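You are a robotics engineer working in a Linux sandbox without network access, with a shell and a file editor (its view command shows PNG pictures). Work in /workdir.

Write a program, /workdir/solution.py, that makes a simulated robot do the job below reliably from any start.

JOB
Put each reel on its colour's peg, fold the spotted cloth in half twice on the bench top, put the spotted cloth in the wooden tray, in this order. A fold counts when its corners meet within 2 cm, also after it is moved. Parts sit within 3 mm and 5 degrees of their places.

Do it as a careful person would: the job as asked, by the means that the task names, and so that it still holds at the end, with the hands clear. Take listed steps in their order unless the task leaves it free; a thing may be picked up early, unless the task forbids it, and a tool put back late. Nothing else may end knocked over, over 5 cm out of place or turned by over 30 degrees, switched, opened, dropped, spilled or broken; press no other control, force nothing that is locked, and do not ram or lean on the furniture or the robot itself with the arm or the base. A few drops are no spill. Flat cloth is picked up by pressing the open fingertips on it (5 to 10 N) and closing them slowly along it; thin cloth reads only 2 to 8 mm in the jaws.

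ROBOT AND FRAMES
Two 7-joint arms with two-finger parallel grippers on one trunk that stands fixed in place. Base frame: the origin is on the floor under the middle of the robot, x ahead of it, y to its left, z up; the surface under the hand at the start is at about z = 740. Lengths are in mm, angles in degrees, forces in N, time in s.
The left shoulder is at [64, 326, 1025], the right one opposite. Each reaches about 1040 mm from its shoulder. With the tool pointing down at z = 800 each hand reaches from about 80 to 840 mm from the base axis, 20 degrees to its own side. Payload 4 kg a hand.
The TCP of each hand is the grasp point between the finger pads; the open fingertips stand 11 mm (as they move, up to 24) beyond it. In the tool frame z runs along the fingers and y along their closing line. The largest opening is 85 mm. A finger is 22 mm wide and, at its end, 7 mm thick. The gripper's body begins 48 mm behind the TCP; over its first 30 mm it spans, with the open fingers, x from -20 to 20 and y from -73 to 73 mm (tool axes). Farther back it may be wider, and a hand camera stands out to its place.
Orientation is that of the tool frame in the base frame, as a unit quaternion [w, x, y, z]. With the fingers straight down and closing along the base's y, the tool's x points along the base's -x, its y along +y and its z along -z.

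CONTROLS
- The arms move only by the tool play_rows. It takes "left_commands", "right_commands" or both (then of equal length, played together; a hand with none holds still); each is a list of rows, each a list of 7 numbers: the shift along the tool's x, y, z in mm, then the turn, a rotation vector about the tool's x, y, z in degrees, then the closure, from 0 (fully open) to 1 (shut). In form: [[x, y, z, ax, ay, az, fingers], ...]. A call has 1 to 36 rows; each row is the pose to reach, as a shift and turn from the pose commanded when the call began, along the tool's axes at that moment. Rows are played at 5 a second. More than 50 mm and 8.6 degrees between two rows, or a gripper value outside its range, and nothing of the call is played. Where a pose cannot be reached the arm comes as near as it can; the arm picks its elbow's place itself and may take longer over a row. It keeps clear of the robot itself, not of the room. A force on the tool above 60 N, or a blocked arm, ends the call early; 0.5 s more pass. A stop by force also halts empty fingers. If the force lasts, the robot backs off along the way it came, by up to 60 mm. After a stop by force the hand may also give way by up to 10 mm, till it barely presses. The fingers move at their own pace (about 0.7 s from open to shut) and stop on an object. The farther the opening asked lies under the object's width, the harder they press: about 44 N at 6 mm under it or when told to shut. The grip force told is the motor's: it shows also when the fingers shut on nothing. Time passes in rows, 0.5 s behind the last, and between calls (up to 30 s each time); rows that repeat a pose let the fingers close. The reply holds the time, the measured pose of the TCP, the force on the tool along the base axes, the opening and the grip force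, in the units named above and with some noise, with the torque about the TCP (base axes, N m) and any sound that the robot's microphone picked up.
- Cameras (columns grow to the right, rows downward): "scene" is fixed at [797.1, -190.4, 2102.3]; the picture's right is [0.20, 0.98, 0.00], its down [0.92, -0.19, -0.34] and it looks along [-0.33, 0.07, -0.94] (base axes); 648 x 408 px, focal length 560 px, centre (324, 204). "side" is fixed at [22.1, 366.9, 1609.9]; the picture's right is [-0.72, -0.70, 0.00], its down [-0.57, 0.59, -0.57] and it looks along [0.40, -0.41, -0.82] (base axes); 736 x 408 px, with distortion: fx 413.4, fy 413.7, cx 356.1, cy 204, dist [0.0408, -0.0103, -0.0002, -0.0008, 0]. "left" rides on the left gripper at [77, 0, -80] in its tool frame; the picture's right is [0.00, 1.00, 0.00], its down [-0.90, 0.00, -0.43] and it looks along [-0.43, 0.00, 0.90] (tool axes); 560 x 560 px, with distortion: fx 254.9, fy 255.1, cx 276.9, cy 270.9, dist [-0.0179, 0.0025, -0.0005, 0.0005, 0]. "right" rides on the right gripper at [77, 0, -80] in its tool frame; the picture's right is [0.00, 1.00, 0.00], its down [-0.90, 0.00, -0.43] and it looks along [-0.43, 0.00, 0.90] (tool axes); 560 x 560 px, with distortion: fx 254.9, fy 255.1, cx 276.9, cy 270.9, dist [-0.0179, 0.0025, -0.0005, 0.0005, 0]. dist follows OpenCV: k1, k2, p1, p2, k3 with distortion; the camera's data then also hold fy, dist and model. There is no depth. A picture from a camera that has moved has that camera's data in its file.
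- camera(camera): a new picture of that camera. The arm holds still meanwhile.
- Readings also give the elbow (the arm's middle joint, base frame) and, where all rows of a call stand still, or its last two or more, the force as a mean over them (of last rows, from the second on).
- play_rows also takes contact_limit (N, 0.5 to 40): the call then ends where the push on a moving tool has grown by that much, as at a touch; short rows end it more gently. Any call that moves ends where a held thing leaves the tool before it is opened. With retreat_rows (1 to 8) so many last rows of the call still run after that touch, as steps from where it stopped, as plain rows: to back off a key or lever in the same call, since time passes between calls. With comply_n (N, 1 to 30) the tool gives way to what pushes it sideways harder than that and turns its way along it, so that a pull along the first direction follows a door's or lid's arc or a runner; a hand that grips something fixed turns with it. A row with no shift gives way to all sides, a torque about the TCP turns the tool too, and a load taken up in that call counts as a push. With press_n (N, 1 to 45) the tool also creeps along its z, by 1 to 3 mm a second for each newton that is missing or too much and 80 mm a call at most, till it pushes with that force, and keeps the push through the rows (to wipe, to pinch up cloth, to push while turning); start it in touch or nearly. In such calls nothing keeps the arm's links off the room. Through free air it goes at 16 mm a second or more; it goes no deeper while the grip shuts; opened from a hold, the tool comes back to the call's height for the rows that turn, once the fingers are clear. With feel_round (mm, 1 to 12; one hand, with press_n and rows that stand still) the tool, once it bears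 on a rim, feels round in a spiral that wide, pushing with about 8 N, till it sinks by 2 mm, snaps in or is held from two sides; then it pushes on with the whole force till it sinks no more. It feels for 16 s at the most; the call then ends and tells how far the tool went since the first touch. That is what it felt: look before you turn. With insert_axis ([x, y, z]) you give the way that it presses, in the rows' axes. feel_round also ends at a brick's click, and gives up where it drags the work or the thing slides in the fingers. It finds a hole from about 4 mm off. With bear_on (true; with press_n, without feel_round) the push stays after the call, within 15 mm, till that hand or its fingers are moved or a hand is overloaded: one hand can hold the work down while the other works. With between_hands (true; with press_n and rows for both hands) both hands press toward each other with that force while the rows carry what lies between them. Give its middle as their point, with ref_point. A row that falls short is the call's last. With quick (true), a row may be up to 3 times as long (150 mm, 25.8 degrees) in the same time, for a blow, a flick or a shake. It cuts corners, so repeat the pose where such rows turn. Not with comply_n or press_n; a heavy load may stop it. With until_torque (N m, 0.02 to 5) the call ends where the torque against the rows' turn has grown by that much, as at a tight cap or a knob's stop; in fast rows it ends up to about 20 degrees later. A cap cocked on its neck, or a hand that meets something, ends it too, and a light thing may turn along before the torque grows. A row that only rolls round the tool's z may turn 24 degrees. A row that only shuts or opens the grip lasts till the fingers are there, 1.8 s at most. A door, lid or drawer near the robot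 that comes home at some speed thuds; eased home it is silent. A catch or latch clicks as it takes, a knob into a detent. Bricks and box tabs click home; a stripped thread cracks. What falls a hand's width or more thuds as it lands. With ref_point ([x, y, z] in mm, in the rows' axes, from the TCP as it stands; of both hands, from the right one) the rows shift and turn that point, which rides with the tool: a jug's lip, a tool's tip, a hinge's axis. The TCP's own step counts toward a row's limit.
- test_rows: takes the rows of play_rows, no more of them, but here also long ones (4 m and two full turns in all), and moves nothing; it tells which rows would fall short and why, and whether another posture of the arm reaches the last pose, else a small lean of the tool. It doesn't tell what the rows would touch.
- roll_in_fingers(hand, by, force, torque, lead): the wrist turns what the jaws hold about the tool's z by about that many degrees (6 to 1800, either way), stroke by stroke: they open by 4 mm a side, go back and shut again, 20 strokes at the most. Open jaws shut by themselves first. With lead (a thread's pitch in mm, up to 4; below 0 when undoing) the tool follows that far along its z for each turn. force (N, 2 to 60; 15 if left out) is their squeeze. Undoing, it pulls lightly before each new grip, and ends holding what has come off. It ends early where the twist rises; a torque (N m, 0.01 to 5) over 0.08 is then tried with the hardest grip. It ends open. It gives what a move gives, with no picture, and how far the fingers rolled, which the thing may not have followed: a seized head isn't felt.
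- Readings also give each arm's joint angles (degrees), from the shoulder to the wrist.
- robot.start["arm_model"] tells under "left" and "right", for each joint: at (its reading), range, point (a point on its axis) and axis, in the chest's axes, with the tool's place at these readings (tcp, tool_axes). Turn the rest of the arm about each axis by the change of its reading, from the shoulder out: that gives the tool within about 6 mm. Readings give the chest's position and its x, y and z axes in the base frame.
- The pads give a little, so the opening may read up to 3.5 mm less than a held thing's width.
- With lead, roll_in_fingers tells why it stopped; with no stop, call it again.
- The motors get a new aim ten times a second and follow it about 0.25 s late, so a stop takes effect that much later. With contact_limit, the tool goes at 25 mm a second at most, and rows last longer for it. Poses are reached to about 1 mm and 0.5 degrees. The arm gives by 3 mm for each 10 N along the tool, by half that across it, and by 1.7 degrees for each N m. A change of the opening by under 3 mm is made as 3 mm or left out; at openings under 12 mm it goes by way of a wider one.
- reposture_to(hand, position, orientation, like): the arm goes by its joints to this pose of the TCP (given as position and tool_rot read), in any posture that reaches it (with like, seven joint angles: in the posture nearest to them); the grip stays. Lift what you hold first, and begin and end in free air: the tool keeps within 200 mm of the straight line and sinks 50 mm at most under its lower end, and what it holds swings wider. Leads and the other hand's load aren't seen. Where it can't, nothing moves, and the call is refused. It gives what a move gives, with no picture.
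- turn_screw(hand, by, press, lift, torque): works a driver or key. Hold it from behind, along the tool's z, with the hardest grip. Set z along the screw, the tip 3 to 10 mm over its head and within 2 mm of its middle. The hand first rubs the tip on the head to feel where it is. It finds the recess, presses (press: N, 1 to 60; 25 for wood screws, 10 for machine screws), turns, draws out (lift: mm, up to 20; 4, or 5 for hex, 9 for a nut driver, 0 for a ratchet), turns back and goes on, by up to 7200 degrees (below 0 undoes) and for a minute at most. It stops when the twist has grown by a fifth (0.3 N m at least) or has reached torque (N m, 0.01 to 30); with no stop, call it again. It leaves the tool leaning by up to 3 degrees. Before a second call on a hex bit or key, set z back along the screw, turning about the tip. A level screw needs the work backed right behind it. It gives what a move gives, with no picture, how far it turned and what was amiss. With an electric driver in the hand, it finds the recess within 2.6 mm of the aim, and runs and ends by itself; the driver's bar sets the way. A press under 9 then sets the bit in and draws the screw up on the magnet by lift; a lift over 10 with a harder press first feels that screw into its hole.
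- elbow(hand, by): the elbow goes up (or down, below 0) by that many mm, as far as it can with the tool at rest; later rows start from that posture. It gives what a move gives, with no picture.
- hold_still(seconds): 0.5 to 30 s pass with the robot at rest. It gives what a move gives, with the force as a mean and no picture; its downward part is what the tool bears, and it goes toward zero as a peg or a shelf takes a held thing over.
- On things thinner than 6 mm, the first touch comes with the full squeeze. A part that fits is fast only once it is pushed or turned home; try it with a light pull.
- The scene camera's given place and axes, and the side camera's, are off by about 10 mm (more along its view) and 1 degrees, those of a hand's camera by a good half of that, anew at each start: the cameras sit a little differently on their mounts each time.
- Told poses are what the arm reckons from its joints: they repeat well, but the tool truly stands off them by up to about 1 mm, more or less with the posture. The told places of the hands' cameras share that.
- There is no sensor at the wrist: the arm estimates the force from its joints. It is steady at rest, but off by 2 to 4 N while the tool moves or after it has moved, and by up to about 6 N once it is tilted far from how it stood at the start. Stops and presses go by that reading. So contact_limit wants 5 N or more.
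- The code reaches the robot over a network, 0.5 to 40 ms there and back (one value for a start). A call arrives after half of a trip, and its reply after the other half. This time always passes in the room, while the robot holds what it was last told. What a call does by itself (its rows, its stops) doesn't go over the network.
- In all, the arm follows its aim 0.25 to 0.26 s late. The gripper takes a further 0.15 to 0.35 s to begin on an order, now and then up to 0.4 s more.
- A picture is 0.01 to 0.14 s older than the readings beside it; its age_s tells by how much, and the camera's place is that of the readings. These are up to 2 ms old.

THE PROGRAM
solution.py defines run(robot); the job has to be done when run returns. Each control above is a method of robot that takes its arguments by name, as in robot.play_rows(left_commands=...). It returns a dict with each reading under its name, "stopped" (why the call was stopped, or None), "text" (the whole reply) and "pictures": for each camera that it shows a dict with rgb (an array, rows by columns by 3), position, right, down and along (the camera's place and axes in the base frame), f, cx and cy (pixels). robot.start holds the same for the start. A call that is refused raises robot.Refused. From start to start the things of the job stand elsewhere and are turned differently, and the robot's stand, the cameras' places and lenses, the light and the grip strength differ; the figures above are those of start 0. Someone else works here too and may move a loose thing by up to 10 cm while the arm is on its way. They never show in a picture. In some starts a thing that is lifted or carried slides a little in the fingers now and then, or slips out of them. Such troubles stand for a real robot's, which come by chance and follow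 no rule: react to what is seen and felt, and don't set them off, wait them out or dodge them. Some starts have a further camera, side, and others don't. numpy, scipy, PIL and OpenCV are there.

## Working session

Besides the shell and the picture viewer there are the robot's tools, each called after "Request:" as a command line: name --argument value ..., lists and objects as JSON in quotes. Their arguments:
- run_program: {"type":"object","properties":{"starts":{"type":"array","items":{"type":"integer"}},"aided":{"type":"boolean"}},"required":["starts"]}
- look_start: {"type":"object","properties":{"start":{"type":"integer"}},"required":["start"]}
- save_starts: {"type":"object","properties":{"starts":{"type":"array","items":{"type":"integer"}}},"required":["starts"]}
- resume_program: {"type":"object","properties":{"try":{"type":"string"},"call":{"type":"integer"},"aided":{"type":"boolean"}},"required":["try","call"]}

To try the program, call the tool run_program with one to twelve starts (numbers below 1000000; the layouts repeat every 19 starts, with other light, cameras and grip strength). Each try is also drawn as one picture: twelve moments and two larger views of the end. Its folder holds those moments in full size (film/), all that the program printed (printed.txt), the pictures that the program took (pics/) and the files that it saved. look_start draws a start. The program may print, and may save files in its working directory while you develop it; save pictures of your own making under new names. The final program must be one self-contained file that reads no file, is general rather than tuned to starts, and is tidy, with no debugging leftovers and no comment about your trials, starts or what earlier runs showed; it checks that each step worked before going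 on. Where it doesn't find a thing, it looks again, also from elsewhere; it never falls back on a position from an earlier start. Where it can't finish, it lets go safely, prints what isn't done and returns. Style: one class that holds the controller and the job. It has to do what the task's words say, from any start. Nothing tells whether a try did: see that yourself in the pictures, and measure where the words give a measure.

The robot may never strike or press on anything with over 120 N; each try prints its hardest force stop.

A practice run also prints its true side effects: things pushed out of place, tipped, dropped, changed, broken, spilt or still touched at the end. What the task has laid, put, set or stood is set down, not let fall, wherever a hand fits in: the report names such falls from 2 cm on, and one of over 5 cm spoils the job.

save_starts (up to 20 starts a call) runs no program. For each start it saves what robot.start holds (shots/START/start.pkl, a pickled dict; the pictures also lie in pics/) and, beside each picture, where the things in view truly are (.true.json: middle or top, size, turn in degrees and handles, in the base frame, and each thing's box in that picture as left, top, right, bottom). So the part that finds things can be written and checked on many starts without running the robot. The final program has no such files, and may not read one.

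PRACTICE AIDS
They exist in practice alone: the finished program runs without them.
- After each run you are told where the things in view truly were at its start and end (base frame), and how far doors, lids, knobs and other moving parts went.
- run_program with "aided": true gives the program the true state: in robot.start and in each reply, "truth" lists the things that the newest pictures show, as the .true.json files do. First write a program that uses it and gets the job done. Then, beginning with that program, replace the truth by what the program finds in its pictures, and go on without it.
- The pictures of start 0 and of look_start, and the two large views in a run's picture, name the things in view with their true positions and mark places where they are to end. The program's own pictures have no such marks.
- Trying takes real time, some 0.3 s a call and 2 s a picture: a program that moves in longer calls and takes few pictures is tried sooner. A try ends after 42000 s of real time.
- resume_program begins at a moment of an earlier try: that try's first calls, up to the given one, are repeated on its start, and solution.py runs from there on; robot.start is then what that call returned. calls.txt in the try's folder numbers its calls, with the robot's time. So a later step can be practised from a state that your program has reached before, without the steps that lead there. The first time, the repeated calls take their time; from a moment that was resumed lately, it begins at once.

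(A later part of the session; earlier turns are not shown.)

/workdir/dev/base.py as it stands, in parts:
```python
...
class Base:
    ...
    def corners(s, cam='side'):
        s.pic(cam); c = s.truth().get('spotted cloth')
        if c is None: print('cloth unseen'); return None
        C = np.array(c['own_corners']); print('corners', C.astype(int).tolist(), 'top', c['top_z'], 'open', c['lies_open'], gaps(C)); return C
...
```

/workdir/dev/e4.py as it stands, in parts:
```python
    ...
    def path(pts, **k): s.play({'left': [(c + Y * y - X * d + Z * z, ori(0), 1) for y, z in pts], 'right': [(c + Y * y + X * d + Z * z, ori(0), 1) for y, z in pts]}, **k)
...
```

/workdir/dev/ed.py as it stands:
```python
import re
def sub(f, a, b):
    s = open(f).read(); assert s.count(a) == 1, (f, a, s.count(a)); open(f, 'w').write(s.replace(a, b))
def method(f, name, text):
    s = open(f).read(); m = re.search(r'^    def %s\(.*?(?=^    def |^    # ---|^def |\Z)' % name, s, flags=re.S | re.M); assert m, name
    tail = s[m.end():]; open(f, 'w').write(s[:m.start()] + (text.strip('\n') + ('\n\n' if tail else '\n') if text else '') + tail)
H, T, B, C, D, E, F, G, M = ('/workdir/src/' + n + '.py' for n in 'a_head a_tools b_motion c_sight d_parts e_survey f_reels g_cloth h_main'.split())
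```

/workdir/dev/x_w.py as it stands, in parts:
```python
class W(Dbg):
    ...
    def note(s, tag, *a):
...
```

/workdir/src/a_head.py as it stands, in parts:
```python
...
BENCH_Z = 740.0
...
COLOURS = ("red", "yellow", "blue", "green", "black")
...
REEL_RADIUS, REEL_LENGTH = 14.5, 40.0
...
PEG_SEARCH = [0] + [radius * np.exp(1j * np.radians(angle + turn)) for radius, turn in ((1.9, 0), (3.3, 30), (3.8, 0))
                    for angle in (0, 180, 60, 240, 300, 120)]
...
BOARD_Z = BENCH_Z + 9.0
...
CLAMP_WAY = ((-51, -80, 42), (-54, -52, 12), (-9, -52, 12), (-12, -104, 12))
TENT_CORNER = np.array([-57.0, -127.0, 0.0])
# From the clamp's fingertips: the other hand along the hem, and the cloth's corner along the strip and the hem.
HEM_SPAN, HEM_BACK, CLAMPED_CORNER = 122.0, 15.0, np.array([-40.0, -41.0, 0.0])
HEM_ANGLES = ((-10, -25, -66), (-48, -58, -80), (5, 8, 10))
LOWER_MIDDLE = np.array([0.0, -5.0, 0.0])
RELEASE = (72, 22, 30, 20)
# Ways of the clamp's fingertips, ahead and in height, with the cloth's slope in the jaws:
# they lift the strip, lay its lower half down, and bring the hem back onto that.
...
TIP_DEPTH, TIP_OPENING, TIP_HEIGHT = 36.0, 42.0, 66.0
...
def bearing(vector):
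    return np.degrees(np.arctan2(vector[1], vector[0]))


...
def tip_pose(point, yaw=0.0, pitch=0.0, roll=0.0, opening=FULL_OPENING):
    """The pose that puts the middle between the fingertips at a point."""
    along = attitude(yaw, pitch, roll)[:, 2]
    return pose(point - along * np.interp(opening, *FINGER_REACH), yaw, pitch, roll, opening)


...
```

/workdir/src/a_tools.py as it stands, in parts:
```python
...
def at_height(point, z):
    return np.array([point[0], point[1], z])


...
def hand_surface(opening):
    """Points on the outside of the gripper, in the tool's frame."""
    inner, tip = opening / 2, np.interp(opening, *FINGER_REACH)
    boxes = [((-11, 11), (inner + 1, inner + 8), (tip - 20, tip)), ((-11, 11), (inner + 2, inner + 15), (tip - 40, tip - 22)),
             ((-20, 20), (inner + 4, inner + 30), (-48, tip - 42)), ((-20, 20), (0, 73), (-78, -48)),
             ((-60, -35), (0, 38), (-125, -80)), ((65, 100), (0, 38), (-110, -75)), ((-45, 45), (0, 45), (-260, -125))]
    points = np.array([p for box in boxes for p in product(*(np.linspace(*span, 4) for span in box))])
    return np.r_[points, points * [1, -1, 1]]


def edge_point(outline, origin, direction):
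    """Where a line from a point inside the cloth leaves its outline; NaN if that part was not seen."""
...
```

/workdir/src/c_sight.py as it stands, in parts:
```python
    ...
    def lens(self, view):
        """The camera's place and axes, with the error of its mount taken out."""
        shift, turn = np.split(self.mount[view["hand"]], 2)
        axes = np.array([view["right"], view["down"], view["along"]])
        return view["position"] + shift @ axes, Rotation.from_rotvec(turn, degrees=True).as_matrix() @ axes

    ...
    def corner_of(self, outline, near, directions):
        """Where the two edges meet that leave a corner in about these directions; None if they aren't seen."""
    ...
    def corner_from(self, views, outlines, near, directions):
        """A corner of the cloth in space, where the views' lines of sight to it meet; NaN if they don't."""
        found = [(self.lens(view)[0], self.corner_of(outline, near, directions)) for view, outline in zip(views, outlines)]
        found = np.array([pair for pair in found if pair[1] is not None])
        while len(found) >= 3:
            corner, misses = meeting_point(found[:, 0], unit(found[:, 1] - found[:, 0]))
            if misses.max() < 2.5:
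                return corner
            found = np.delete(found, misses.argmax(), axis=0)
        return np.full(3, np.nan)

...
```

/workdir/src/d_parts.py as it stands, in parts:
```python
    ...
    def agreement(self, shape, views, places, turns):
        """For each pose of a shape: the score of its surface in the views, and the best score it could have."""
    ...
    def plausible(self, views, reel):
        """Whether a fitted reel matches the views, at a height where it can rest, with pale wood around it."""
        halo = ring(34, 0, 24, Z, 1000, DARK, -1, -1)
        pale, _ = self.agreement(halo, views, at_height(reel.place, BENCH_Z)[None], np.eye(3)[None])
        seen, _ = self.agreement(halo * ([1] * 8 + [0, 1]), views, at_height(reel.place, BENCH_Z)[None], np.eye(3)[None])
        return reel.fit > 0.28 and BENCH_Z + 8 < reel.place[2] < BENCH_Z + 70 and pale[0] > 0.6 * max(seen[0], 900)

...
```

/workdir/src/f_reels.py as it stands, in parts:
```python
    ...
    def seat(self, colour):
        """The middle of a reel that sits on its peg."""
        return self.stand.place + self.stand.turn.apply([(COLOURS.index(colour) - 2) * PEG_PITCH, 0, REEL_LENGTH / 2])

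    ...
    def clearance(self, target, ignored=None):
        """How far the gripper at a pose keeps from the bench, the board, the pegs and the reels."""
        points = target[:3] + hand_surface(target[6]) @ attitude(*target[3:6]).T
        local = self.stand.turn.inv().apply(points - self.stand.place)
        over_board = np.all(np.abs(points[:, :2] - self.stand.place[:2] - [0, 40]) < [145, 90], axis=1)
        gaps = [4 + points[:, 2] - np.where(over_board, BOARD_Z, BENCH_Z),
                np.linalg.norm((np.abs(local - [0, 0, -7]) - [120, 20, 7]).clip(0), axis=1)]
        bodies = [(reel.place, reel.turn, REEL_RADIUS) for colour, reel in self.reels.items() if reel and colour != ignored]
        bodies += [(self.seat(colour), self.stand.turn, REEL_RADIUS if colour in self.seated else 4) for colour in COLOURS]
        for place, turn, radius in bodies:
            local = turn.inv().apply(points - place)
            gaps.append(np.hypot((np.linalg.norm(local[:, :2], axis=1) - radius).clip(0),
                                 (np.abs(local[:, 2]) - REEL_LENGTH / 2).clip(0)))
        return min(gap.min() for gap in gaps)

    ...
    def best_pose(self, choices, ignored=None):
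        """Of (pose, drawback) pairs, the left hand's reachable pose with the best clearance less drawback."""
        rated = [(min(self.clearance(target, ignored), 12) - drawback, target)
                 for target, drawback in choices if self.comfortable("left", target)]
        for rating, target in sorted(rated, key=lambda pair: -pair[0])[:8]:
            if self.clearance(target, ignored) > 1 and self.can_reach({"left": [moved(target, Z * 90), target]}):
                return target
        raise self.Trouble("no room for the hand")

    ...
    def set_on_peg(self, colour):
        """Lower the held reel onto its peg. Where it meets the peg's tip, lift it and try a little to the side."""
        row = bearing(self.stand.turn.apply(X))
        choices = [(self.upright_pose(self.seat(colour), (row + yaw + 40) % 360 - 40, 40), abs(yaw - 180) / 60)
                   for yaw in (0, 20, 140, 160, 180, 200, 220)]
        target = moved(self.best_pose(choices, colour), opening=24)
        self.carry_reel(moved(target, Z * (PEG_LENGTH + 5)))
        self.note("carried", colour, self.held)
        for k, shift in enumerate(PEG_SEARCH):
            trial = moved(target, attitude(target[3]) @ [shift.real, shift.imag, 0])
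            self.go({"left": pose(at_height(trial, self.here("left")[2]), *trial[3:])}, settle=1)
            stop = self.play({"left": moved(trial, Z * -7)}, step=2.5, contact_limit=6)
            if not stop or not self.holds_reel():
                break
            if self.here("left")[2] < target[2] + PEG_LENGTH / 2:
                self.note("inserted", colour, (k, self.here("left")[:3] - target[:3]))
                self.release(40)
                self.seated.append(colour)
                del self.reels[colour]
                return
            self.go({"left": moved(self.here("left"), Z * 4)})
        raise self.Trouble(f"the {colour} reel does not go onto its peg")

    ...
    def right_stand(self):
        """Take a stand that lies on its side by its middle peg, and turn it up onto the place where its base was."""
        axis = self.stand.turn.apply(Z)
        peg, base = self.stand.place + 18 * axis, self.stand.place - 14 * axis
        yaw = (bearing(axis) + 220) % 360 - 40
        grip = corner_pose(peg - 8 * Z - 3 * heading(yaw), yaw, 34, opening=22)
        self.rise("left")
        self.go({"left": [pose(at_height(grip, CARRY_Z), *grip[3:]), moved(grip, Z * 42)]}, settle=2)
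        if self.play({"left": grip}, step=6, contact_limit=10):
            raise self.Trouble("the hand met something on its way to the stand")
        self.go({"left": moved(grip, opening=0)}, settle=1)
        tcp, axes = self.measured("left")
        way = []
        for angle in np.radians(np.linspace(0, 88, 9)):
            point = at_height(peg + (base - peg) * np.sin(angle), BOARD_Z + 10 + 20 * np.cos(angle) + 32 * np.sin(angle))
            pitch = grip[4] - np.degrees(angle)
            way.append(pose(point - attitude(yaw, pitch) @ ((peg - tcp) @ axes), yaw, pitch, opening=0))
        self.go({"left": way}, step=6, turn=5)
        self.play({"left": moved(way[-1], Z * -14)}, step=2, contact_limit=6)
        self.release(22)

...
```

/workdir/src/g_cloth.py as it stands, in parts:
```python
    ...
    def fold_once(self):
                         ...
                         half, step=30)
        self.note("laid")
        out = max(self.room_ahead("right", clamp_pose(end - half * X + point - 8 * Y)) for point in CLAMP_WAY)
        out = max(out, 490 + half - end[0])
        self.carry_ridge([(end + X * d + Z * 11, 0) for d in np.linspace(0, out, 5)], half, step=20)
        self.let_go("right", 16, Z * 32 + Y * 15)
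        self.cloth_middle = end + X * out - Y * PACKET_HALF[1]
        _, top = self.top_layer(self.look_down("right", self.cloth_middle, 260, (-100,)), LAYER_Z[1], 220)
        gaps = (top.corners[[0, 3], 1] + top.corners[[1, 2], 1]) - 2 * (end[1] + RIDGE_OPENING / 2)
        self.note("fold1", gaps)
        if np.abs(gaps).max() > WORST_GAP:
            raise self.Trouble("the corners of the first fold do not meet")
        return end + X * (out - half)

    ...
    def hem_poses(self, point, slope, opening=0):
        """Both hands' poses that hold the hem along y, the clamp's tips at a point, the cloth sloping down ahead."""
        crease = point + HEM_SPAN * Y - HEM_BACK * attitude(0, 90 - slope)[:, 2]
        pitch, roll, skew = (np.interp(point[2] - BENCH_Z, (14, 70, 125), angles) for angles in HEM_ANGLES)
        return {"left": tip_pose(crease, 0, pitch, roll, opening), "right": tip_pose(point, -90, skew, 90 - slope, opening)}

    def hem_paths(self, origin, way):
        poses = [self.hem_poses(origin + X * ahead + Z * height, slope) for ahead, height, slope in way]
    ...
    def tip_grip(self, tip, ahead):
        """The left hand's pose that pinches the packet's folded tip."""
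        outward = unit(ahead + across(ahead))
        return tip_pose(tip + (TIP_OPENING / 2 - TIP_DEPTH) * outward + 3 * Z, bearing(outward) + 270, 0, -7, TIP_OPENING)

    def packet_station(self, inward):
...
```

```bash
cd /workdir && cat > /tmp/t1.py <<'EOF'
import sys; sys.path.insert(0,'dev')
from ed import *
sub(T,'''    boxes = [((-11, 11), (inner + 1, inner + 8), (tip - 20, tip)), ((-11, 11), (inner + 2, inner + 15), (tip - 40, tip - 22)),
             ((-20, 20), (inner + 4, inner + 30), (-48, tip - 42)), ((-20, 20), (0, 73), (-78, -48)),
             ((-60, -35), (0, 38), (-125, -80)), ((65, 100), (0, 38), (-110, -75)), ((-45, 45), (0, 45), (-260, -125))]
''','''    boxes = [((-11, 11), (inner + 1, inner + 8), (tip - 20, tip)),
             ((-11, 11), (inner + 2, inner + 15), (tip - 40, tip - 22)),
             ((-20, 20), (inner + 4, inner + 30), (-48, tip - 42)),
             ((-20, 20), (0, 73), (-78, -48)),
             ((-60, -35), (0, 38), (-125, -80)),
             ((65, 100), (0, 38), (-110, -75)),
             ((-45, 45), (0, 45), (-260, -125))]
''')
sub(C,'''        found = [(self.lens(view)[0], self.corner_of(outline, near, directions)) for view, outline in zip(views, outlines)]
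        found = np.array([pair for pair in found if pair[1] is not None])
''','''        seen = [self.corner_of(outline, near, directions) for outline in outlines]
        found = np.array([(self.lens(view)[0], point) for view, point in zip(views, seen) if point is not None])
''')
sub(D,'''        pale, _ = self.agreement(halo, views, at_height(reel.place, BENCH_Z)[None], np.eye(3)[None])
        seen, _ = self.agreement(halo * ([1] * 8 + [0, 1]), views, at_height(reel.place, BENCH_Z)[None], np.eye(3)[None])
''','''        foot = at_height(reel.place, BENCH_Z)[None], np.eye(3)[None]
        pale, _ = self.agreement(halo, views, *foot)
        seen, _ = self.agreement(halo * ([1] * 8 + [0, 1]), views, *foot)
''')
sub(F,'''        bodies = [(reel.place, reel.turn, REEL_RADIUS) for colour, reel in self.reels.items() if reel and colour != ignored]
        bodies += [(self.seat(colour), self.stand.turn, REEL_RADIUS if colour in self.seated else 4) for colour in COLOURS]
''','''        bodies = [(reel.place, reel.turn, REEL_RADIUS) for c, reel in self.reels.items() if reel and c != ignored]
        bodies += [(self.seat(c), self.stand.turn, REEL_RADIUS if c in self.seated else 4) for c in COLOURS]
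''')
sub(F,'''            point = at_height(peg + (base - peg) * np.sin(angle), BOARD_Z + 10 + 20 * np.cos(angle) + 32 * np.sin(angle))
''','''            height = BOARD_Z + 10 + 20 * np.cos(angle) + 32 * np.sin(angle)
            point = at_height(peg + (base - peg) * np.sin(angle), height)
''')
sub(G,'''        return {"left": tip_pose(crease, 0, pitch, roll, opening), "right": tip_pose(point, -90, skew, 90 - slope, opening)}
''','''        return {"left": tip_pose(crease, 0, pitch, roll, opening),
                "right": tip_pose(point, -90, skew, 90 - slope, opening)}
''')
sub(G,'''        return tip_pose(tip + (TIP_OPENING / 2 - TIP_DEPTH) * outward + 3 * Z, bearing(outward) + 270, 0, -7, TIP_OPENING)
''','''        middle = tip + (TIP_OPENING / 2 - TIP_DEPTH) * outward + 3 * Z
        return tip_pose(middle, bearing(outward) + 270, 0, -7, TIP_OPENING)
''')
sub(F,'for rating, target in sorted(rated','for _, target in sorted(rated')
sub(F,'for k, shift in enumerate(PEG_SEARCH):','for shift in PEG_SEARCH:')
sub(F,'self.note("inserted", colour, (k, self','self.note("inserted", colour, (PEG_SEARCH.index(shift), self')
sub(H,'''TENT_CORNER = np.array''','''# Where the corners of the raised hem usually lie, from the held end of the crease.
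TENT_CORNER = np.array''')
sub(H,'''HEM_ANGLES = ((-10, -25, -66), (-48, -58, -80), (5, 8, 10))
LOWER_MIDDLE = np.array([0.0, -5.0, 0.0])
RELEASE = (72, 22, 30, 20)
''','''# The left hand's pitch and roll and the clamp's pitch with the hem low, half way up and high.
HEM_ANGLES = ((-10, -25, -66), (-48, -58, -80), (5, 8, 10))
# The middle between the lower hem's two corners, from the upper one of them.
LOWER_MIDDLE = np.array([0.0, -5.0, 0.0])
# Letting the hem go: its slope in the jaws, their opening, and the clamp's way back and up.
RELEASE = (72, 22, 30, 20)
''')
sub(G,'''        gaps = (top.corners[[0, 3], 1]''','''        # The lower layer's corners lie where the top layer's would, mirrored in the crease.
        gaps = (top.corners[[0, 3], 1]''')
EOF
python3 /tmp/t1.py && python3 final.py && cat final.py | head -60
```

```text
unused set()
undefined set()
self? set() lines 1433
import glob, re, ast, builtins
parts=[open(f).read() for f in sorted(glob.glob('/workdir/src/*.py'))]
main=parts.pop(); text=parts[0].rstrip('\n')+'\n\n\n'+parts[1].strip('\n')+'\n\n\n'+'\n\n'.join(p.strip('\n') for p in parts[2:]+[main])+'\n'
text=re.sub(r'^ *self\.note\(.*\n','',text,flags=re.M)
text=re.sub(r'\n\n\n+(    )',r'\n\n\1',text); text=re.sub(r'\n{4,}','\n\n\n',text)
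open('/workdir/solution.py','w').write(text); tree=ast.parse(text)
for i,l in enumerate(text.split('\n'),1):
    if len(l)>120: print('long',len(l),l.strip()[:150])
used={n.id for n in ast.walk(tree) if isinstance(n,ast.Name) and isinstance(n.ctx,ast.Load)}|{n.attr for n in ast.walk(tree) if isinstance(n,ast.Attribute) and isinstance(n.ctx,ast.Load)}
defs={n.name for n in ast.walk(tree) if isinstance(n,ast.FunctionDef)}|{n.id for n in ast.walk(tree) if isinstance(n,ast.Name) and isinstance(n.ctx,ast.Store)}|{(a.asname or a.name) for n in ast.walk(tree) if isinstance(n,(ast.Import,ast.ImportFrom)) for a in n.names}
args={a.arg for n in ast.walk(tree) if isinstance(n,ast.arguments) for a in n.args+([n.kwarg] if n.kwarg else [])}
print('unused',defs-used-{'run','__init__','_'})
names={n.id for n in ast.walk(tree) if isinstance(n,ast.Name) and isinstance(n.ctx,ast.Load)}
print('undefined',names-defs-args-set(dir(builtins))-{'Job','trouble'})
selfattr={n.attr for n in ast.walk(tree) if isinstance(n,ast.Attribute) and isinstance(n.value,ast.Name) and n.value.id=='self'}
stored={n.attr for n in ast.walk(tree) if isinstance(n,ast.Attribute) and isinstance(n.ctx,ast.Store)}
print('self?',selfattr-defs-stored-{'Trouble'},'lines',text.count('\n'))
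for f in ast.walk(tree):
    if isinstance(f,ast.FunctionDef):
        st={n.id for n in ast.walk(f) if isinstance(n,ast.Name) and isinstance(n.ctx,ast.Store)}|{a.arg for a in f.args.args}; ld={n.id for n in ast.walk(f) if isinstance(n,ast.Name) and isinstance(n.ctx,ast.Load)}
        if st-ld-{'_','self'}: print('local unused',f.name,st-ld-{'_','self'})
```

Request:
run_program --starts '[123,125,126,127,128,129,131,132]'

```text
start 123: the program ran to its end; ended at 442 s after 324 calls; force stops 0; side effects: none; picture: runs/099_start123/film.png
truly, at the start (base frame, mm): red waxed thread reel middle [490.0, 263.0, 769.0], turned 51.0 degrees; yellow waxed thread reel middle [606.0, 226.0, 769.0], turned -14.0 degrees; blue waxed thread reel middle [352.0, 268.0, 769.0], turned 127.0 degrees; green waxed thread reel middle [426.0, 245.0, 769.0], turned -90.0 degrees; black waxed thread reel middle [544.0, 245.0, 769.0], turned -90.0 degrees; spotted cloth middle [543.0, -102.0, 742.0], its own corners [[418.0, 106.0, 741.0], [366.0, -253.0, 741.0], [648.0, -301.0, 753.0], [713.0, 54.0, 742.0]], 100% lying open; bench top top [685.0, -155.0, 740.0], turned -90.0 degrees; sewing tray top [520.0, -401.0, 745.0], turned -80.0 degrees; reel board middle [485.0, 200.0, 747.0], turned -90.0 degrees; reel stand middle [485.0, 160.0, 771.0], turned -90.0 degrees; wooden tray middle [520.0, -401.0, 752.0], turned -80.0 degrees
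truly, at the end (base frame, mm): red waxed thread reel middle [386.0, 159.0, 783.0], turned 50.0 degrees; yellow waxed thread reel middle [435.0, 159.0, 783.0], turned -4.0 degrees; blue waxed thread reel middle [484.0, 159.0, 783.0], turned 128.0 degrees; green waxed thread reel middle [533.0, 159.0, 783.0], turned 167.0 degrees; black waxed thread reel middle [582.0, 160.0, 783.0], turned -90.0 degrees; spotted cloth middle [512.0, -396.0, 749.0], its own corners [[415.0, -329.0, 749.0], [421.0, -341.0, 752.0], [413.0, -341.0, 746.0], [419.0, -339.0, 747.0]], 27% lying open; bench top top [685.0, -155.0, 740.0], turned -90.0 degrees; sewing tray top [520.0, -401.0, 745.0], turned -80.0 degrees; wooden tray middle [520.0, -401.0, 752.0], turned -80.0 degrees; reel stand middle [484.0, 160.0, 771.0], turned -90.0 degrees; reel board middle [485.0, 200.0, 747.0], turned -90.0 degrees; teal t-shirt middle [679.0, -646.0, 772.0], its own corners (two of the hem, then the upper outer ends) [[592.0, -653.0, 742.0], [664.0, -641.0, 741.0], [724.0, -744.0, 741.0], [620.0, -570.0, 741.0]], the middle of its top edge [766.0, -669.0, 742.0], 21% lying open
Trying again: the reel slipped out of the fingers.
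Done.

start 125: the program ran to its end; ended at 507 s after 351 calls; force stops 0; side effects: none; picture: runs/099_start125/film.png
truly, at the start (base frame, mm): red waxed thread reel middle [594.0, 208.0, 760.0], turned -68.0 degrees; yellow waxed thread reel middle [595.0, 116.0, 760.0], turned -104.0 degrees; blue waxed thread reel middle [256.0, 176.0, 754.0], turned -81.0 degrees; green waxed thread reel middle [276.0, 131.0, 760.0], turned -98.0 degrees; black waxed thread reel middle [451.0, 188.0, 769.0], turned -44.0 degrees; spotted cloth middle [455.0, -145.0, 741.0], its own corners [[301.0, 44.0, 741.0], [300.0, -319.0, 741.0], [600.0, -327.0, 741.0], [601.0, 35.0, 742.0]], 100% lying open; bench top top [635.0, -205.0, 740.0], turned -90.0 degrees; sewing tray top [405.0, -511.0, 745.0], turned -89.0 degrees; reel board middle [435.0, 150.0, 747.0], turned -90.0 degrees; reel stand middle [435.0, 110.0, 771.0], turned -90.0 degrees
truly, at the end (base frame, mm): red waxed thread reel middle [335.0, 110.0, 783.0], turned -71.0 degrees; yellow waxed thread reel middle [383.0, 110.0, 783.0], turned -105.0 degrees; blue waxed thread reel middle [433.0, 110.0, 783.0], turned -96.0 degrees; green waxed thread reel middle [482.0, 109.0, 783.0], turned -58.0 degrees; black waxed thread reel middle [531.0, 109.0, 783.0], turned -45.0 degrees; spotted cloth middle [400.0, -517.0, 750.0], its own corners [[315.0, -436.0, 749.0], [319.0, -449.0, 752.0], [312.0, -444.0, 746.0], [321.0, -443.0, 748.0]], 28% lying open; bench top top [635.0, -205.0, 740.0], turned -90.0 degrees; sewing tray top [405.0, -511.0, 745.0], turned -89.0 degrees; wooden tray middle [405.0, -511.0, 752.0], turned -89.0 degrees; reel stand middle [433.0, 110.0, 771.0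], turned -90.0 degrees; reel board middle [433.0, 150.0, 747.0], turned -90.0 degrees; teal t-shirt middle [629.0, -696.0, 772.0], its own corners (two of the hem, then the upper outer ends) [[542.0, -703.0, 742.0], [614.0, -691.0, 741.0], [674.0, -794.0, 741.0], [570.0, -620.0, 741.0]], the middle of its top edge [716.0, -719.0, 742.0], 21% lying open
Done.

start 126: the program ran to its end; ended at 647 s after 474 calls; force stops 0; side effects: none; picture: runs/099_start126/film.png
truly, at the start (base frame, mm): red waxed thread reel middle [264.0, 166.0, 769.0], turned 9.0 degrees; yellow waxed thread reel middle [512.0, 160.0, 769.0], turned -104.0 degrees; blue waxed thread reel middle [276.0, 222.0, 769.0], turned 127.0 degrees; green waxed thread reel middle [414.0, 178.0, 769.0], turned 32.0 degrees; black waxed thread reel middle [387.0, 274.0, 754.0], turned -4.0 degrees; spotted cloth middle [454.0, -183.0, 741.0], its own corners [[326.0, 25.0, 741.0], [277.0, -335.0, 741.0], [574.0, -383.0, 741.0], [622.0, -24.0, 742.0]], 100% lying open; bench top top [585.0, -205.0, 740.0], turned -90.0 degrees; sewing tray top [357.0, -503.0, 745.0], turned -88.0 degrees; reel board middle [385.0, 150.0, 747.0], turned -90.0 degrees; reel stand middle [385.0, 110.0, 771.0], turned -90.0 degrees
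truly, at the end (base frame, mm): red waxed thread reel middle [288.0, 110.0, 783.0], turned 70.0 degrees; yellow waxed thread reel middle [336.0, 110.0, 783.0], turned -136.0 degrees; blue waxed thread reel middle [385.0, 111.0, 783.0], turned 130.0 degrees; green waxed thread reel middle [434.0, 111.0, 783.0], turned 33.0 degrees; black waxed thread reel middle [483.0, 111.0, 783.0], turned 7.0 degrees; spotted cloth middle [355.0, -509.0, 749.0], its own corners [[272.0, -424.0, 749.0], [275.0, -438.0, 752.0], [271.0, -434.0, 746.0], [276.0, -434.0, 748.0]], 27% lying open; bench top top [585.0, -205.0, 740.0], turned -90.0 degrees; sewing tray top [357.0, -503.0, 745.0], turned -88.0 degrees; wooden tray middle [357.0, -503.0, 752.0], turned -88.0 degrees; reel stand middle [385.0, 110.0, 771.0], turned -90.0 degrees; reel board middle [385.0, 150.0, 747.0], turned -90.0 degrees; teal t-shirt middle [579.0, -696.0, 772.0], its own corners (two of the hem, then the upper outer ends) [[491.0, -704.0, 742.0], [564.0, -691.0, 741.0], [624.0, -794.0, 741.0], [520.0, -620.0, 741.0]], the middle of its top edge [666.0, -719.0, 742.0], 21% lying open
Trying again: the yellow reel does not go onto its peg.
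Done.

start 127: the program ran to its end; ended at 533 s after 391 calls; force stops 0; side effects: none; picture: runs/099_start127/film.png
truly, at the start (base frame, mm): red waxed thread reel middle [540.0, 95.0, 769.0], turned -34.0 degrees; yellow waxed thread reel middle [603.0, 95.0, 769.0], turned -90.0 degrees; blue waxed thread reel middle [367.0, 95.0, 769.0], turned -90.0 degrees; green waxed thread reel middle [442.0, 128.0, 769.0], turned 178.0 degrees; black waxed thread reel middle [644.0, 41.0, 760.0], turned 107.0 degrees; spotted cloth middle [553.0, -246.0, 741.0], its own corners [[476.0, -18.0, 758.0], [346.0, -353.0, 741.0], [623.0, -467.0, 741.0], [753.0, -130.0, 742.0]], 100% lying open; bench top top [685.0, -305.0, 740.0], turned -90.0 degrees; sewing tray top [441.0, -555.0, 745.0], turned -94.0 degrees; reel stand middle [485.0, 10.0, 771.0], turned -90.0 degrees; reel board middle [485.0, 50.0, 747.0], turned -90.0 degrees; wooden tray middle [441.0, -555.0, 752.0], turned -94.0 degrees
truly, at the end (base frame, mm): red waxed thread reel middle [386.0, 11.0, 783.0], turned -34.0 degrees; yellow waxed thread reel middle [435.0, 11.0, 783.0], turned -90.0 degrees; blue waxed thread reel middle [484.0, 11.0, 783.0], turned -90.0 degrees; green waxed thread reel middle [533.0, 11.0, 783.0], turned 178.0 degrees; black waxed thread reel middle [582.0, 12.0, 783.0], turned -110.0 degrees; spotted cloth middle [437.0, -554.0, 749.0], its own corners [[361.0, -463.0, 749.0], [365.0, -475.0, 752.0], [359.0, -473.0, 746.0], [364.0, -473.0, 747.0]], 28% lying open; bench top top [685.0, -305.0, 740.0], turned -90.0 degrees; sewing tray top [441.0, -555.0, 745.0], turned -94.0 degrees; wooden tray middle [441.0, -555.0, 752.0], turned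 -94.0 degrees; reel stand middle [484.0, 11.0, 771.0], turned -90.0 degrees; reel board middle [484.0, 51.0, 747.0], turned -90.0 degrees; teal t-shirt middle [679.0, -796.0, 772.0], its own corners (two of the hem, then the upper outer ends) [[591.0, -804.0, 742.0], [664.0, -791.0, 741.0], [724.0, -894.0, 741.0], [620.0, -720.0, 741.0]], the middle of its top edge [766.0, -819.0, 742.0], 21% lying open
Trying again: the reel slipped out of the fingers.
Done.

start 128: the program ran to its end; ended at 473 s after 345 calls; force stops 0; side effects: none; picture: runs/099_start128/film.png
truly, at the start (base frame, mm): red waxed thread reel middle [488.0, 164.0, 769.0], turned 33.0 degrees; yellow waxed thread reel middle [603.0, 145.0, 769.0], turned -90.0 degrees; blue waxed thread reel middle [302.0, 131.0, 755.0], turned -88.0 degrees; green waxed thread reel middle [426.0, 145.0, 769.0], turned -90.0 degrees; black waxed thread reel middle [544.0, 145.0, 769.0], turned -90.0 degrees; spotted cloth middle [497.0, -232.0, 742.0], its own corners [[409.0, -6.0, 741.0], [297.0, -350.0, 741.0], [575.0, -438.0, 752.0], [691.0, -107.0, 742.0]], 100% lying open; bench top top [685.0, -255.0, 740.0], turned -90.0 degrees; sewing tray top [494.0, -515.0, 745.0], turned -84.0 degrees; reel stand middle [485.0, 60.0, 771.0], turned -90.0 degrees; reel board middle [485.0, 100.0, 747.0], turned -90.0 degrees; wooden tray middle [494.0, -515.0, 752.0], turned -84.0 degrees
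truly, at the end (base frame, mm): red waxed thread reel middle [385.0, 60.0, 783.0], turned 42.0 degrees; yellow waxed thread reel middle [434.0, 60.0, 783.0], turned -89.0 degrees; blue waxed thread reel middle [483.0, 61.0, 783.0], turned -134.0 degrees; green waxed thread reel middle [533.0, 60.0, 783.0], turned -88.0 degrees; black waxed thread reel middle [581.0, 60.0, 783.0], turned -90.0 degrees; spotted cloth middle [492.0, -522.0, 750.0], its own corners [[403.0, -447.0, 749.0], [409.0, -452.0, 752.0], [390.0, -467.0, 746.0], [411.0, -456.0, 748.0]], 28% lying open; bench top top [685.0, -255.0, 740.0], turned -90.0 degrees; sewing tray top [494.0, -515.0, 745.0], turned -84.0 degrees; wooden tray middle [494.0, -515.0, 752.0], turned -84.0 degrees; reel stand middle [484.0, 60.0, 771.0], turned -90.0 degrees; reel board middle [484.0, 100.0, 747.0], turned -90.0 degrees; teal t-shirt middle [679.0, -746.0, 772.0], its own corners (two of the hem, then the upper outer ends) [[592.0, -753.0, 742.0], [664.0, -741.0, 741.0], [724.0, -844.0, 741.0], [620.0, -670.0, 741.0]], the middle of its top edge [766.0, -769.0, 742.0], 21% lying open
Done.

start 129: the program ran to its end; ended at 524 s after 396 calls; force stops 0; side effects: none; picture: runs/099_start129/film.png
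truly, at the start (base frame, mm): red waxed thread reel middle [535.0, 245.0, 769.0], turned -90.0 degrees; yellow waxed thread reel middle [579.0, 317.0, 755.0], turned -11.0 degrees; blue waxed thread reel middle [427.0, 211.0, 769.0], turned -176.0 degrees; green waxed thread reel middle [480.0, 211.0, 769.0], turned 164.0 degrees; black waxed thread reel middle [666.0, 222.0, 769.0], turned -171.0 degrees; spotted cloth middle [588.0, -108.0, 741.0], its own corners [[496.0, 115.0, 751.0], [390.0, -228.0, 741.0], [673.0, -325.0, 741.0], [779.0, 21.0, 742.0]], 100% lying open; bench top top [735.0, -155.0, 740.0], turned -90.0 degrees; sewing tray top [511.0, -425.0, 745.0], turned -93.0 degrees; reel stand middle [535.0, 160.0, 771.0], turned -90.0 degrees; reel board middle [535.0, 200.0, 747.0], turned -90.0 degrees; wooden tray middle [511.0, -425.0, 752.0], turned -93.0 degrees
truly, at the end (base frame, mm): red waxed thread reel middle [434.0, 160.0, 783.0], turned -91.0 degrees; yellow waxed thread reel middle [482.0, 160.0, 783.0], turned 0.0 degrees; blue waxed thread reel middle [532.0, 160.0, 783.0], turned -105.0 degrees; green waxed thread reel middle [581.0, 159.0, 783.0], turned 113.0 degrees; black waxed thread reel middle [630.0, 160.0, 783.0], turned 178.0 degrees; spotted cloth middle [506.0, -423.0, 750.0], its own corners [[430.0, -334.0, 749.0], [436.0, -346.0, 752.0], [424.0, -344.0, 746.0], [430.0, -345.0, 748.0]], 28% lying open; bench top top [735.0, -155.0, 740.0], turned -90.0 degrees; sewing tray top [511.0, -425.0, 745.0], turned -93.0 degrees; wooden tray middle [511.0, -425.0, 752.0], turned -93.0 degrees; reel stand middle [532.0, 160.0, 771.0], turned -90.0 degrees; reel board middle [532.0, 200.0, 747.0], turned -90.0 degrees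; teal t-shirt middle [729.0, -646.0, 772.0], its own corners (two of the hem, then the upper outer ends) [[641.0, -654.0, 742.0], [714.0, -641.0, 741.0], [774.0, -744.0, 741.0], [670.0, -570.0, 741.0]], the middle of its top edge [816.0, -669.0, 742.0], 21% lying open
Done.

start 131: the program ran to its end; ended at 596 s after 425 calls; force stops 0; side effects: none; picture: runs/099_start131/film.png
truly, at the start (base frame, mm): red waxed thread reel middle [691.0, 1.0, 760.0], turned 29.0 degrees; yellow waxed thread reel middle [698.0, 137.0, 754.0], turned 93.0 degrees; blue waxed thread reel middle [401.0, 176.0, 769.0], turned -104.0 degrees; green waxed thread reel middle [451.0, 117.0, 769.0], turned 136.0 degrees; black waxed thread reel middle [468.0, 211.0, 754.0], turned 176.0 degrees; spotted cloth middle [559.0, -215.0, 741.0], its own corners [[484.0, 15.0, 750.0], [352.0, -320.0, 741.0], [628.0, -437.0, 741.0], [759.0, -100.0, 742.0]], 100% lying open; bench top top [735.0, -255.0, 740.0], turned -90.0 degrees; sewing tray top [507.0, -560.0, 745.0], turned -87.0 degrees; reel board middle [535.0, 100.0, 747.0], turned -90.0 degrees; reel stand middle [535.0, 60.0, 771.0], turned -90.0 degrees; wooden tray middle [507.0, -560.0, 752.0], turned -87.0 degrees
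truly, at the end (base frame, mm): red waxed thread reel middle [435.0, 60.0, 783.0], turned 28.0 degrees; yellow waxed thread reel middle [484.0, 60.0, 783.0], turned -24.0 degrees; blue waxed thread reel middle [533.0, 60.0, 783.0], turned -105.0 degrees; green waxed thread reel middle [582.0, 60.0, 783.0], turned -155.0 degrees; black waxed thread reel middle [631.0, 60.0, 783.0], turned 97.0 degrees; spotted cloth middle [501.0, -562.0, 750.0], its own corners [[414.0, -484.0, 748.0], [419.0, -497.0, 752.0], [406.0, -498.0, 746.0], [413.0, -495.0, 748.0]], 28% lying open; bench top top [735.0, -255.0, 740.0], turned -90.0 degrees; sewing tray top [507.0, -560.0, 745.0], turned -87.0 degrees; wooden tray middle [507.0, -560.0, 752.0], turned -87.0 degrees; reel stand middle [533.0, 60.0, 771.0], turned -90.0 degrees; reel board middle [534.0, 100.0, 747.0], turned -90.0 degrees; teal t-shirt middle [729.0, -746.0, 772.0], its own corners (two of the hem, then the upper outer ends) [[642.0, -753.0, 742.0], [714.0, -741.0, 741.0], [774.0, -844.0, 741.0], [670.0, -670.0, 741.0]], the middle of its top edge [816.0, -769.0, 742.0], 21% lying open
Trying again: the reel slipped out of the fingers.
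Trying again: the reel slipped out of the fingers.
Done.

start 132: the program ran to its end; ended at 376 s after 332 calls; force stops 0; side effects: none; picture: runs/099_start132/film.png
truly, at the start (base frame, mm): red waxed thread reel middle [535.0, 95.0, 769.0], turned -90.0 degrees; yellow waxed thread reel middle [538.0, 173.0, 754.0], turned -1.0 degrees; blue waxed thread reel middle [379.0, 146.0, 760.0], turned 69.0 degrees; green waxed thread reel middle [647.0, 77.0, 769.0], turned -173.0 degrees; black waxed thread reel middle [459.0, 117.0, 769.0], turned -6.0 degrees; spotted cloth middle [526.0, -290.0, 742.0], its own corners [[465.0, -55.0, 741.0], [313.0, -384.0, 740.0], [586.0, -471.0, 795.0], [733.0, -188.0, 742.0]], 100% lying open; bench top top [735.0, -305.0, 740.0], turned -90.0 degrees; sewing tray top [497.0, -576.0, 745.0], turned -95.0 degrees; reel board middle [535.0, 50.0, 747.0], turned -90.0 degrees; reel stand middle [535.0, 10.0, 771.0], turned -90.0 degrees; wooden tray middle [497.0, -576.0, 752.0], turned -95.0 degrees
truly, at the end (base frame, mm): red waxed thread reel middle [436.0, 10.0, 783.0], turned -90.0 degrees; yellow waxed thread reel middle [480.0, 155.0, 755.0], turned -100.0 degrees; blue waxed thread reel middle [535.0, 9.0, 783.0], turned 70.0 degrees; green waxed thread reel middle [584.0, 10.0, 783.0], turned -173.0 degrees; black waxed thread reel middle [633.0, 9.0, 783.0], turned -6.0 degrees; spotted cloth middle [526.0, -290.0, 742.0], its own corners [[465.0, -55.0, 741.0], [313.0, -384.0, 740.0], [586.0, -471.0, 795.0], [733.0, -188.0, 742.0]], 100% lying open; bench top top [735.0, -305.0, 740.0], turned -90.0 degrees; sewing tray top [497.0, -576.0, 745.0], turned -95.0 degrees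; reel stand middle [535.0, 10.0, 771.0], turned -90.0 degrees; reel board middle [535.0, 50.0, 747.0], turned -90.0 degrees; wooden tray middle [497.0, -576.0, 752.0], turned -95.0 degrees; teal t-shirt middle [729.0, -796.0, 772.0], its own corners (two of the hem, then the upper outer ends) [[642.0, -803.0, 742.0], [714.0, -791.0, 741.0], [775.0, -894.0, 741.0], [670.0, -720.0, 741.0]], the middle of its top edge [816.0, -819.0, 742.0], 21% lying open
Trying again: no room for the hand.
Trying again: no room for the hand.
Trying again: no room for the hand.
Trying again: no room for the hand.
Trying again: no room for the hand.
Trying again: no room for the hand.
Trying again: no room for the hand.
Trying again: no room for the hand.
Trying again: no room for the hand.
Trying again: no room for the hand.
Trying again: no room for the hand.
Trying again: no room for the hand.
Trying again: no room for the hand.
Trying again: no room for the hand.
Stopped: not all reels are on their pegs. Not done: the reels on their pegs, the cloth folded twice, the cloth in the tray.
```

View /workdir/runs/099_start132/film.png

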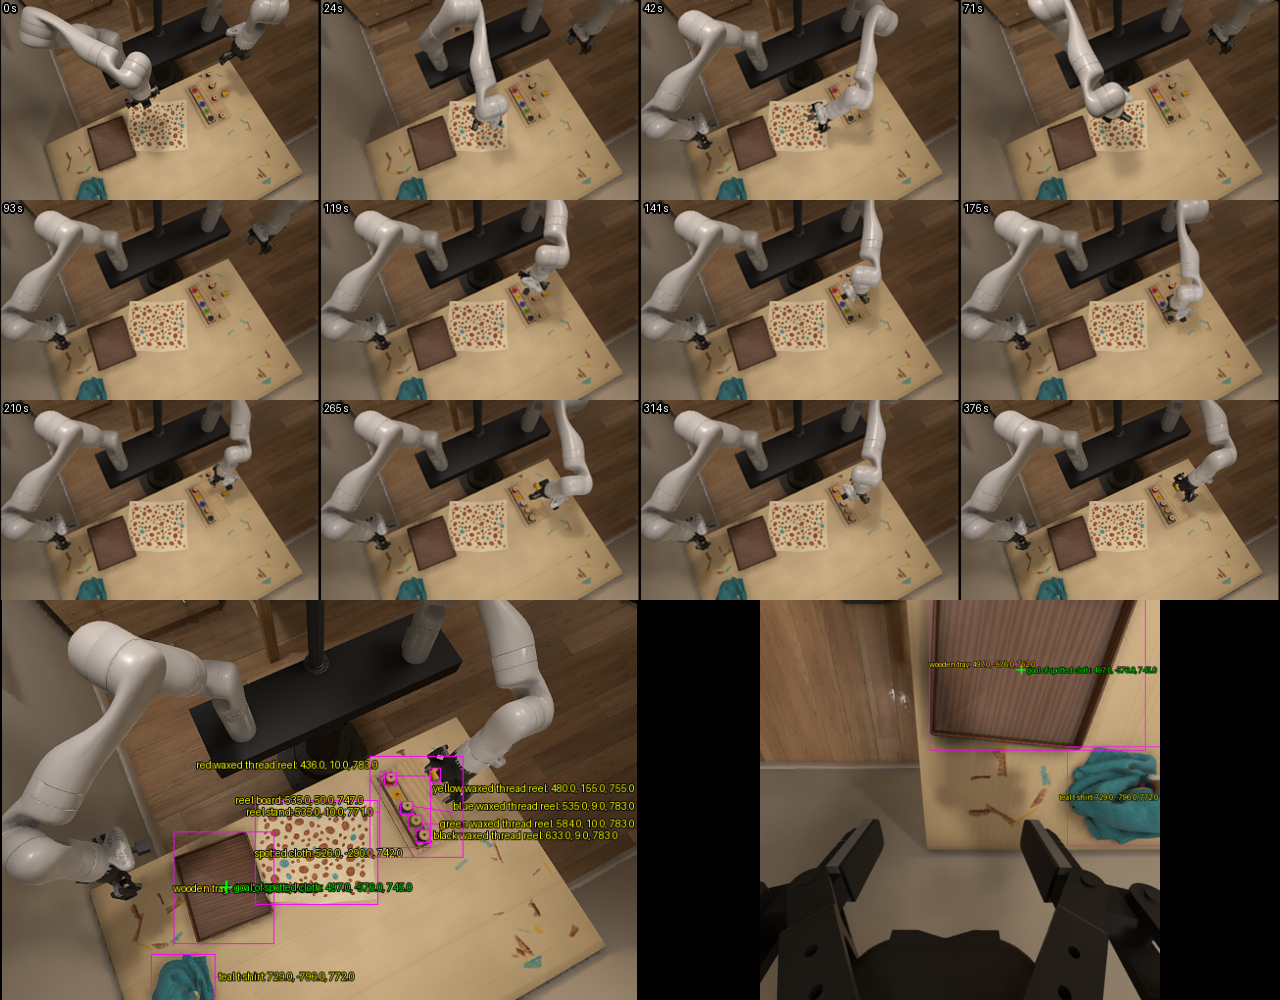

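View /workdir/runs/099_start128/film.png

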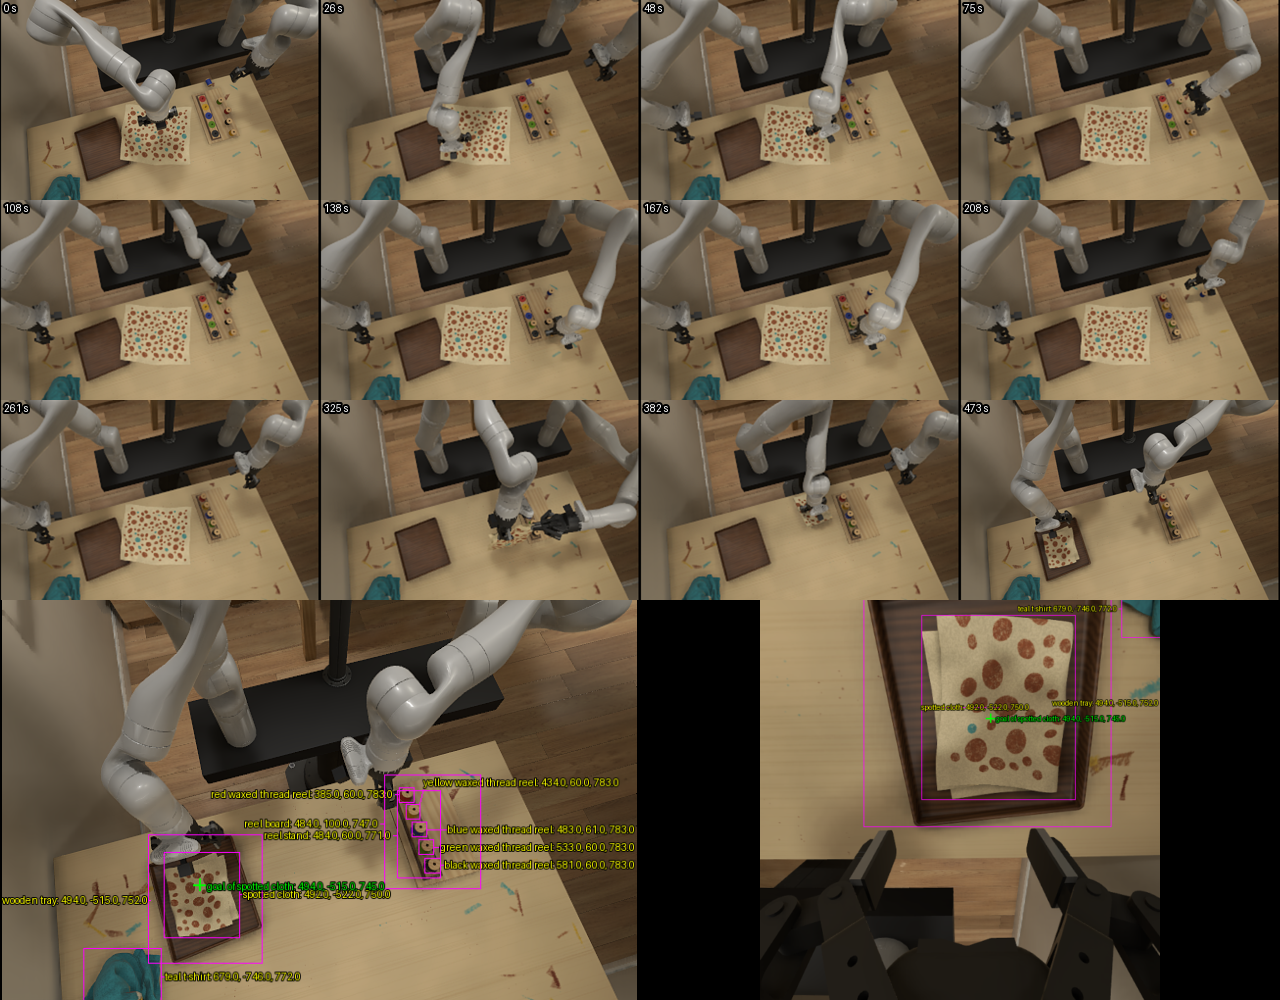

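```bash
cd /workdir && ls runs/099_start132 runs/099_start132/pics | head -30; cat mk.sh; ls dev; head -20 runs/099_start132/calls.txt | cut -c1-200
```

```text
runs/099_start132:
calls.txt
film
film.png
pics
printed.txt
solution.py

runs/099_start132/pics:
000_left.json
000_left.png
000_right.json
000_right.png
000_scene.json
000_scene.png
000_side.json
000_side.png
011_right.json
011_right.png
014_right.json
014_right.png
018_right.json
018_right.png
021_right.json
021_right.png
024_right.json
024_right.png
028_right.json
028_right.png
032_right.json
#!/bin/bash
# usage: mk.sh experiment [extra python]
cd /workdir; cat src/*.py dev/dbg.py dev/lib.py dev/$1.py > solution.py; echo "$2" >> solution.py; python3 -m py_compile solution.py
all.py
an.py
an2.py
base.py
callno.py
dbg.py
ds.py
e1.py
e10.py
e11.py
e12.py
e2.py
e3.py
e4.py
e5.py
e6.py
e7.py
e8.py
e9.py
ed.py
emb.py
emb18.py
emb3.py
emb5.py
keys.py
kin.py
last.py
lib.py
mont.py
multi.py
off.py
old_g_cloth.txt
old_g_cloth2.txt
ov.py
ov2.py
own.py
own2.py
pk.py
pk2.py
reach.py
sheet.py
side.py
t1.py
t10.py
t11.py
t12.py
t13.py
t14.py
t15.py
t16.py
t17.py
t18.py
t19.py
t2.py
t20.py
t3.py
t4.py
t5.py
t6.py
t7.py
t8.py
t9.py
top.py
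x_a1.py
x_a2.py
x_a3.py
x_a4.py
x_c.py
x_cloth.py
x_data.py
x_fold.py
x_g.py
x_i.py
x_j.py
x_k.py
x_l.py
x_l7.py
x_m.py
x_n.py
x_n2.py
x_o.py
x_p.py
x_q.py
x_r.py
x_reels.py
x_s.py
x_stand.py
x_t.py
x_u.py
x_v.py
x_w.py
x_y.py
x_z.py
zoom.py
1 3.2 s play_rows
2 4.0 s elbow
3 5.1 s reposture_to
4 8.2 s play_rows
5 9.4 s elbow
6 12.3 s reposture_to
7 12.4 s test_rows
8 14.3 s play_rows
9 14.3 s camera
10 14.5 s test_rows
11 16.4 s play_rows
12 16.4 s camera
13 16.6 s test_rows
14 19.1 s play_rows
15 19.1 s camera
16 19.3 s test_rows
17 21.4 s play_rows
18 21.4 s camera
19 21.6 s test_rows
20 24.0 s play_rows
```

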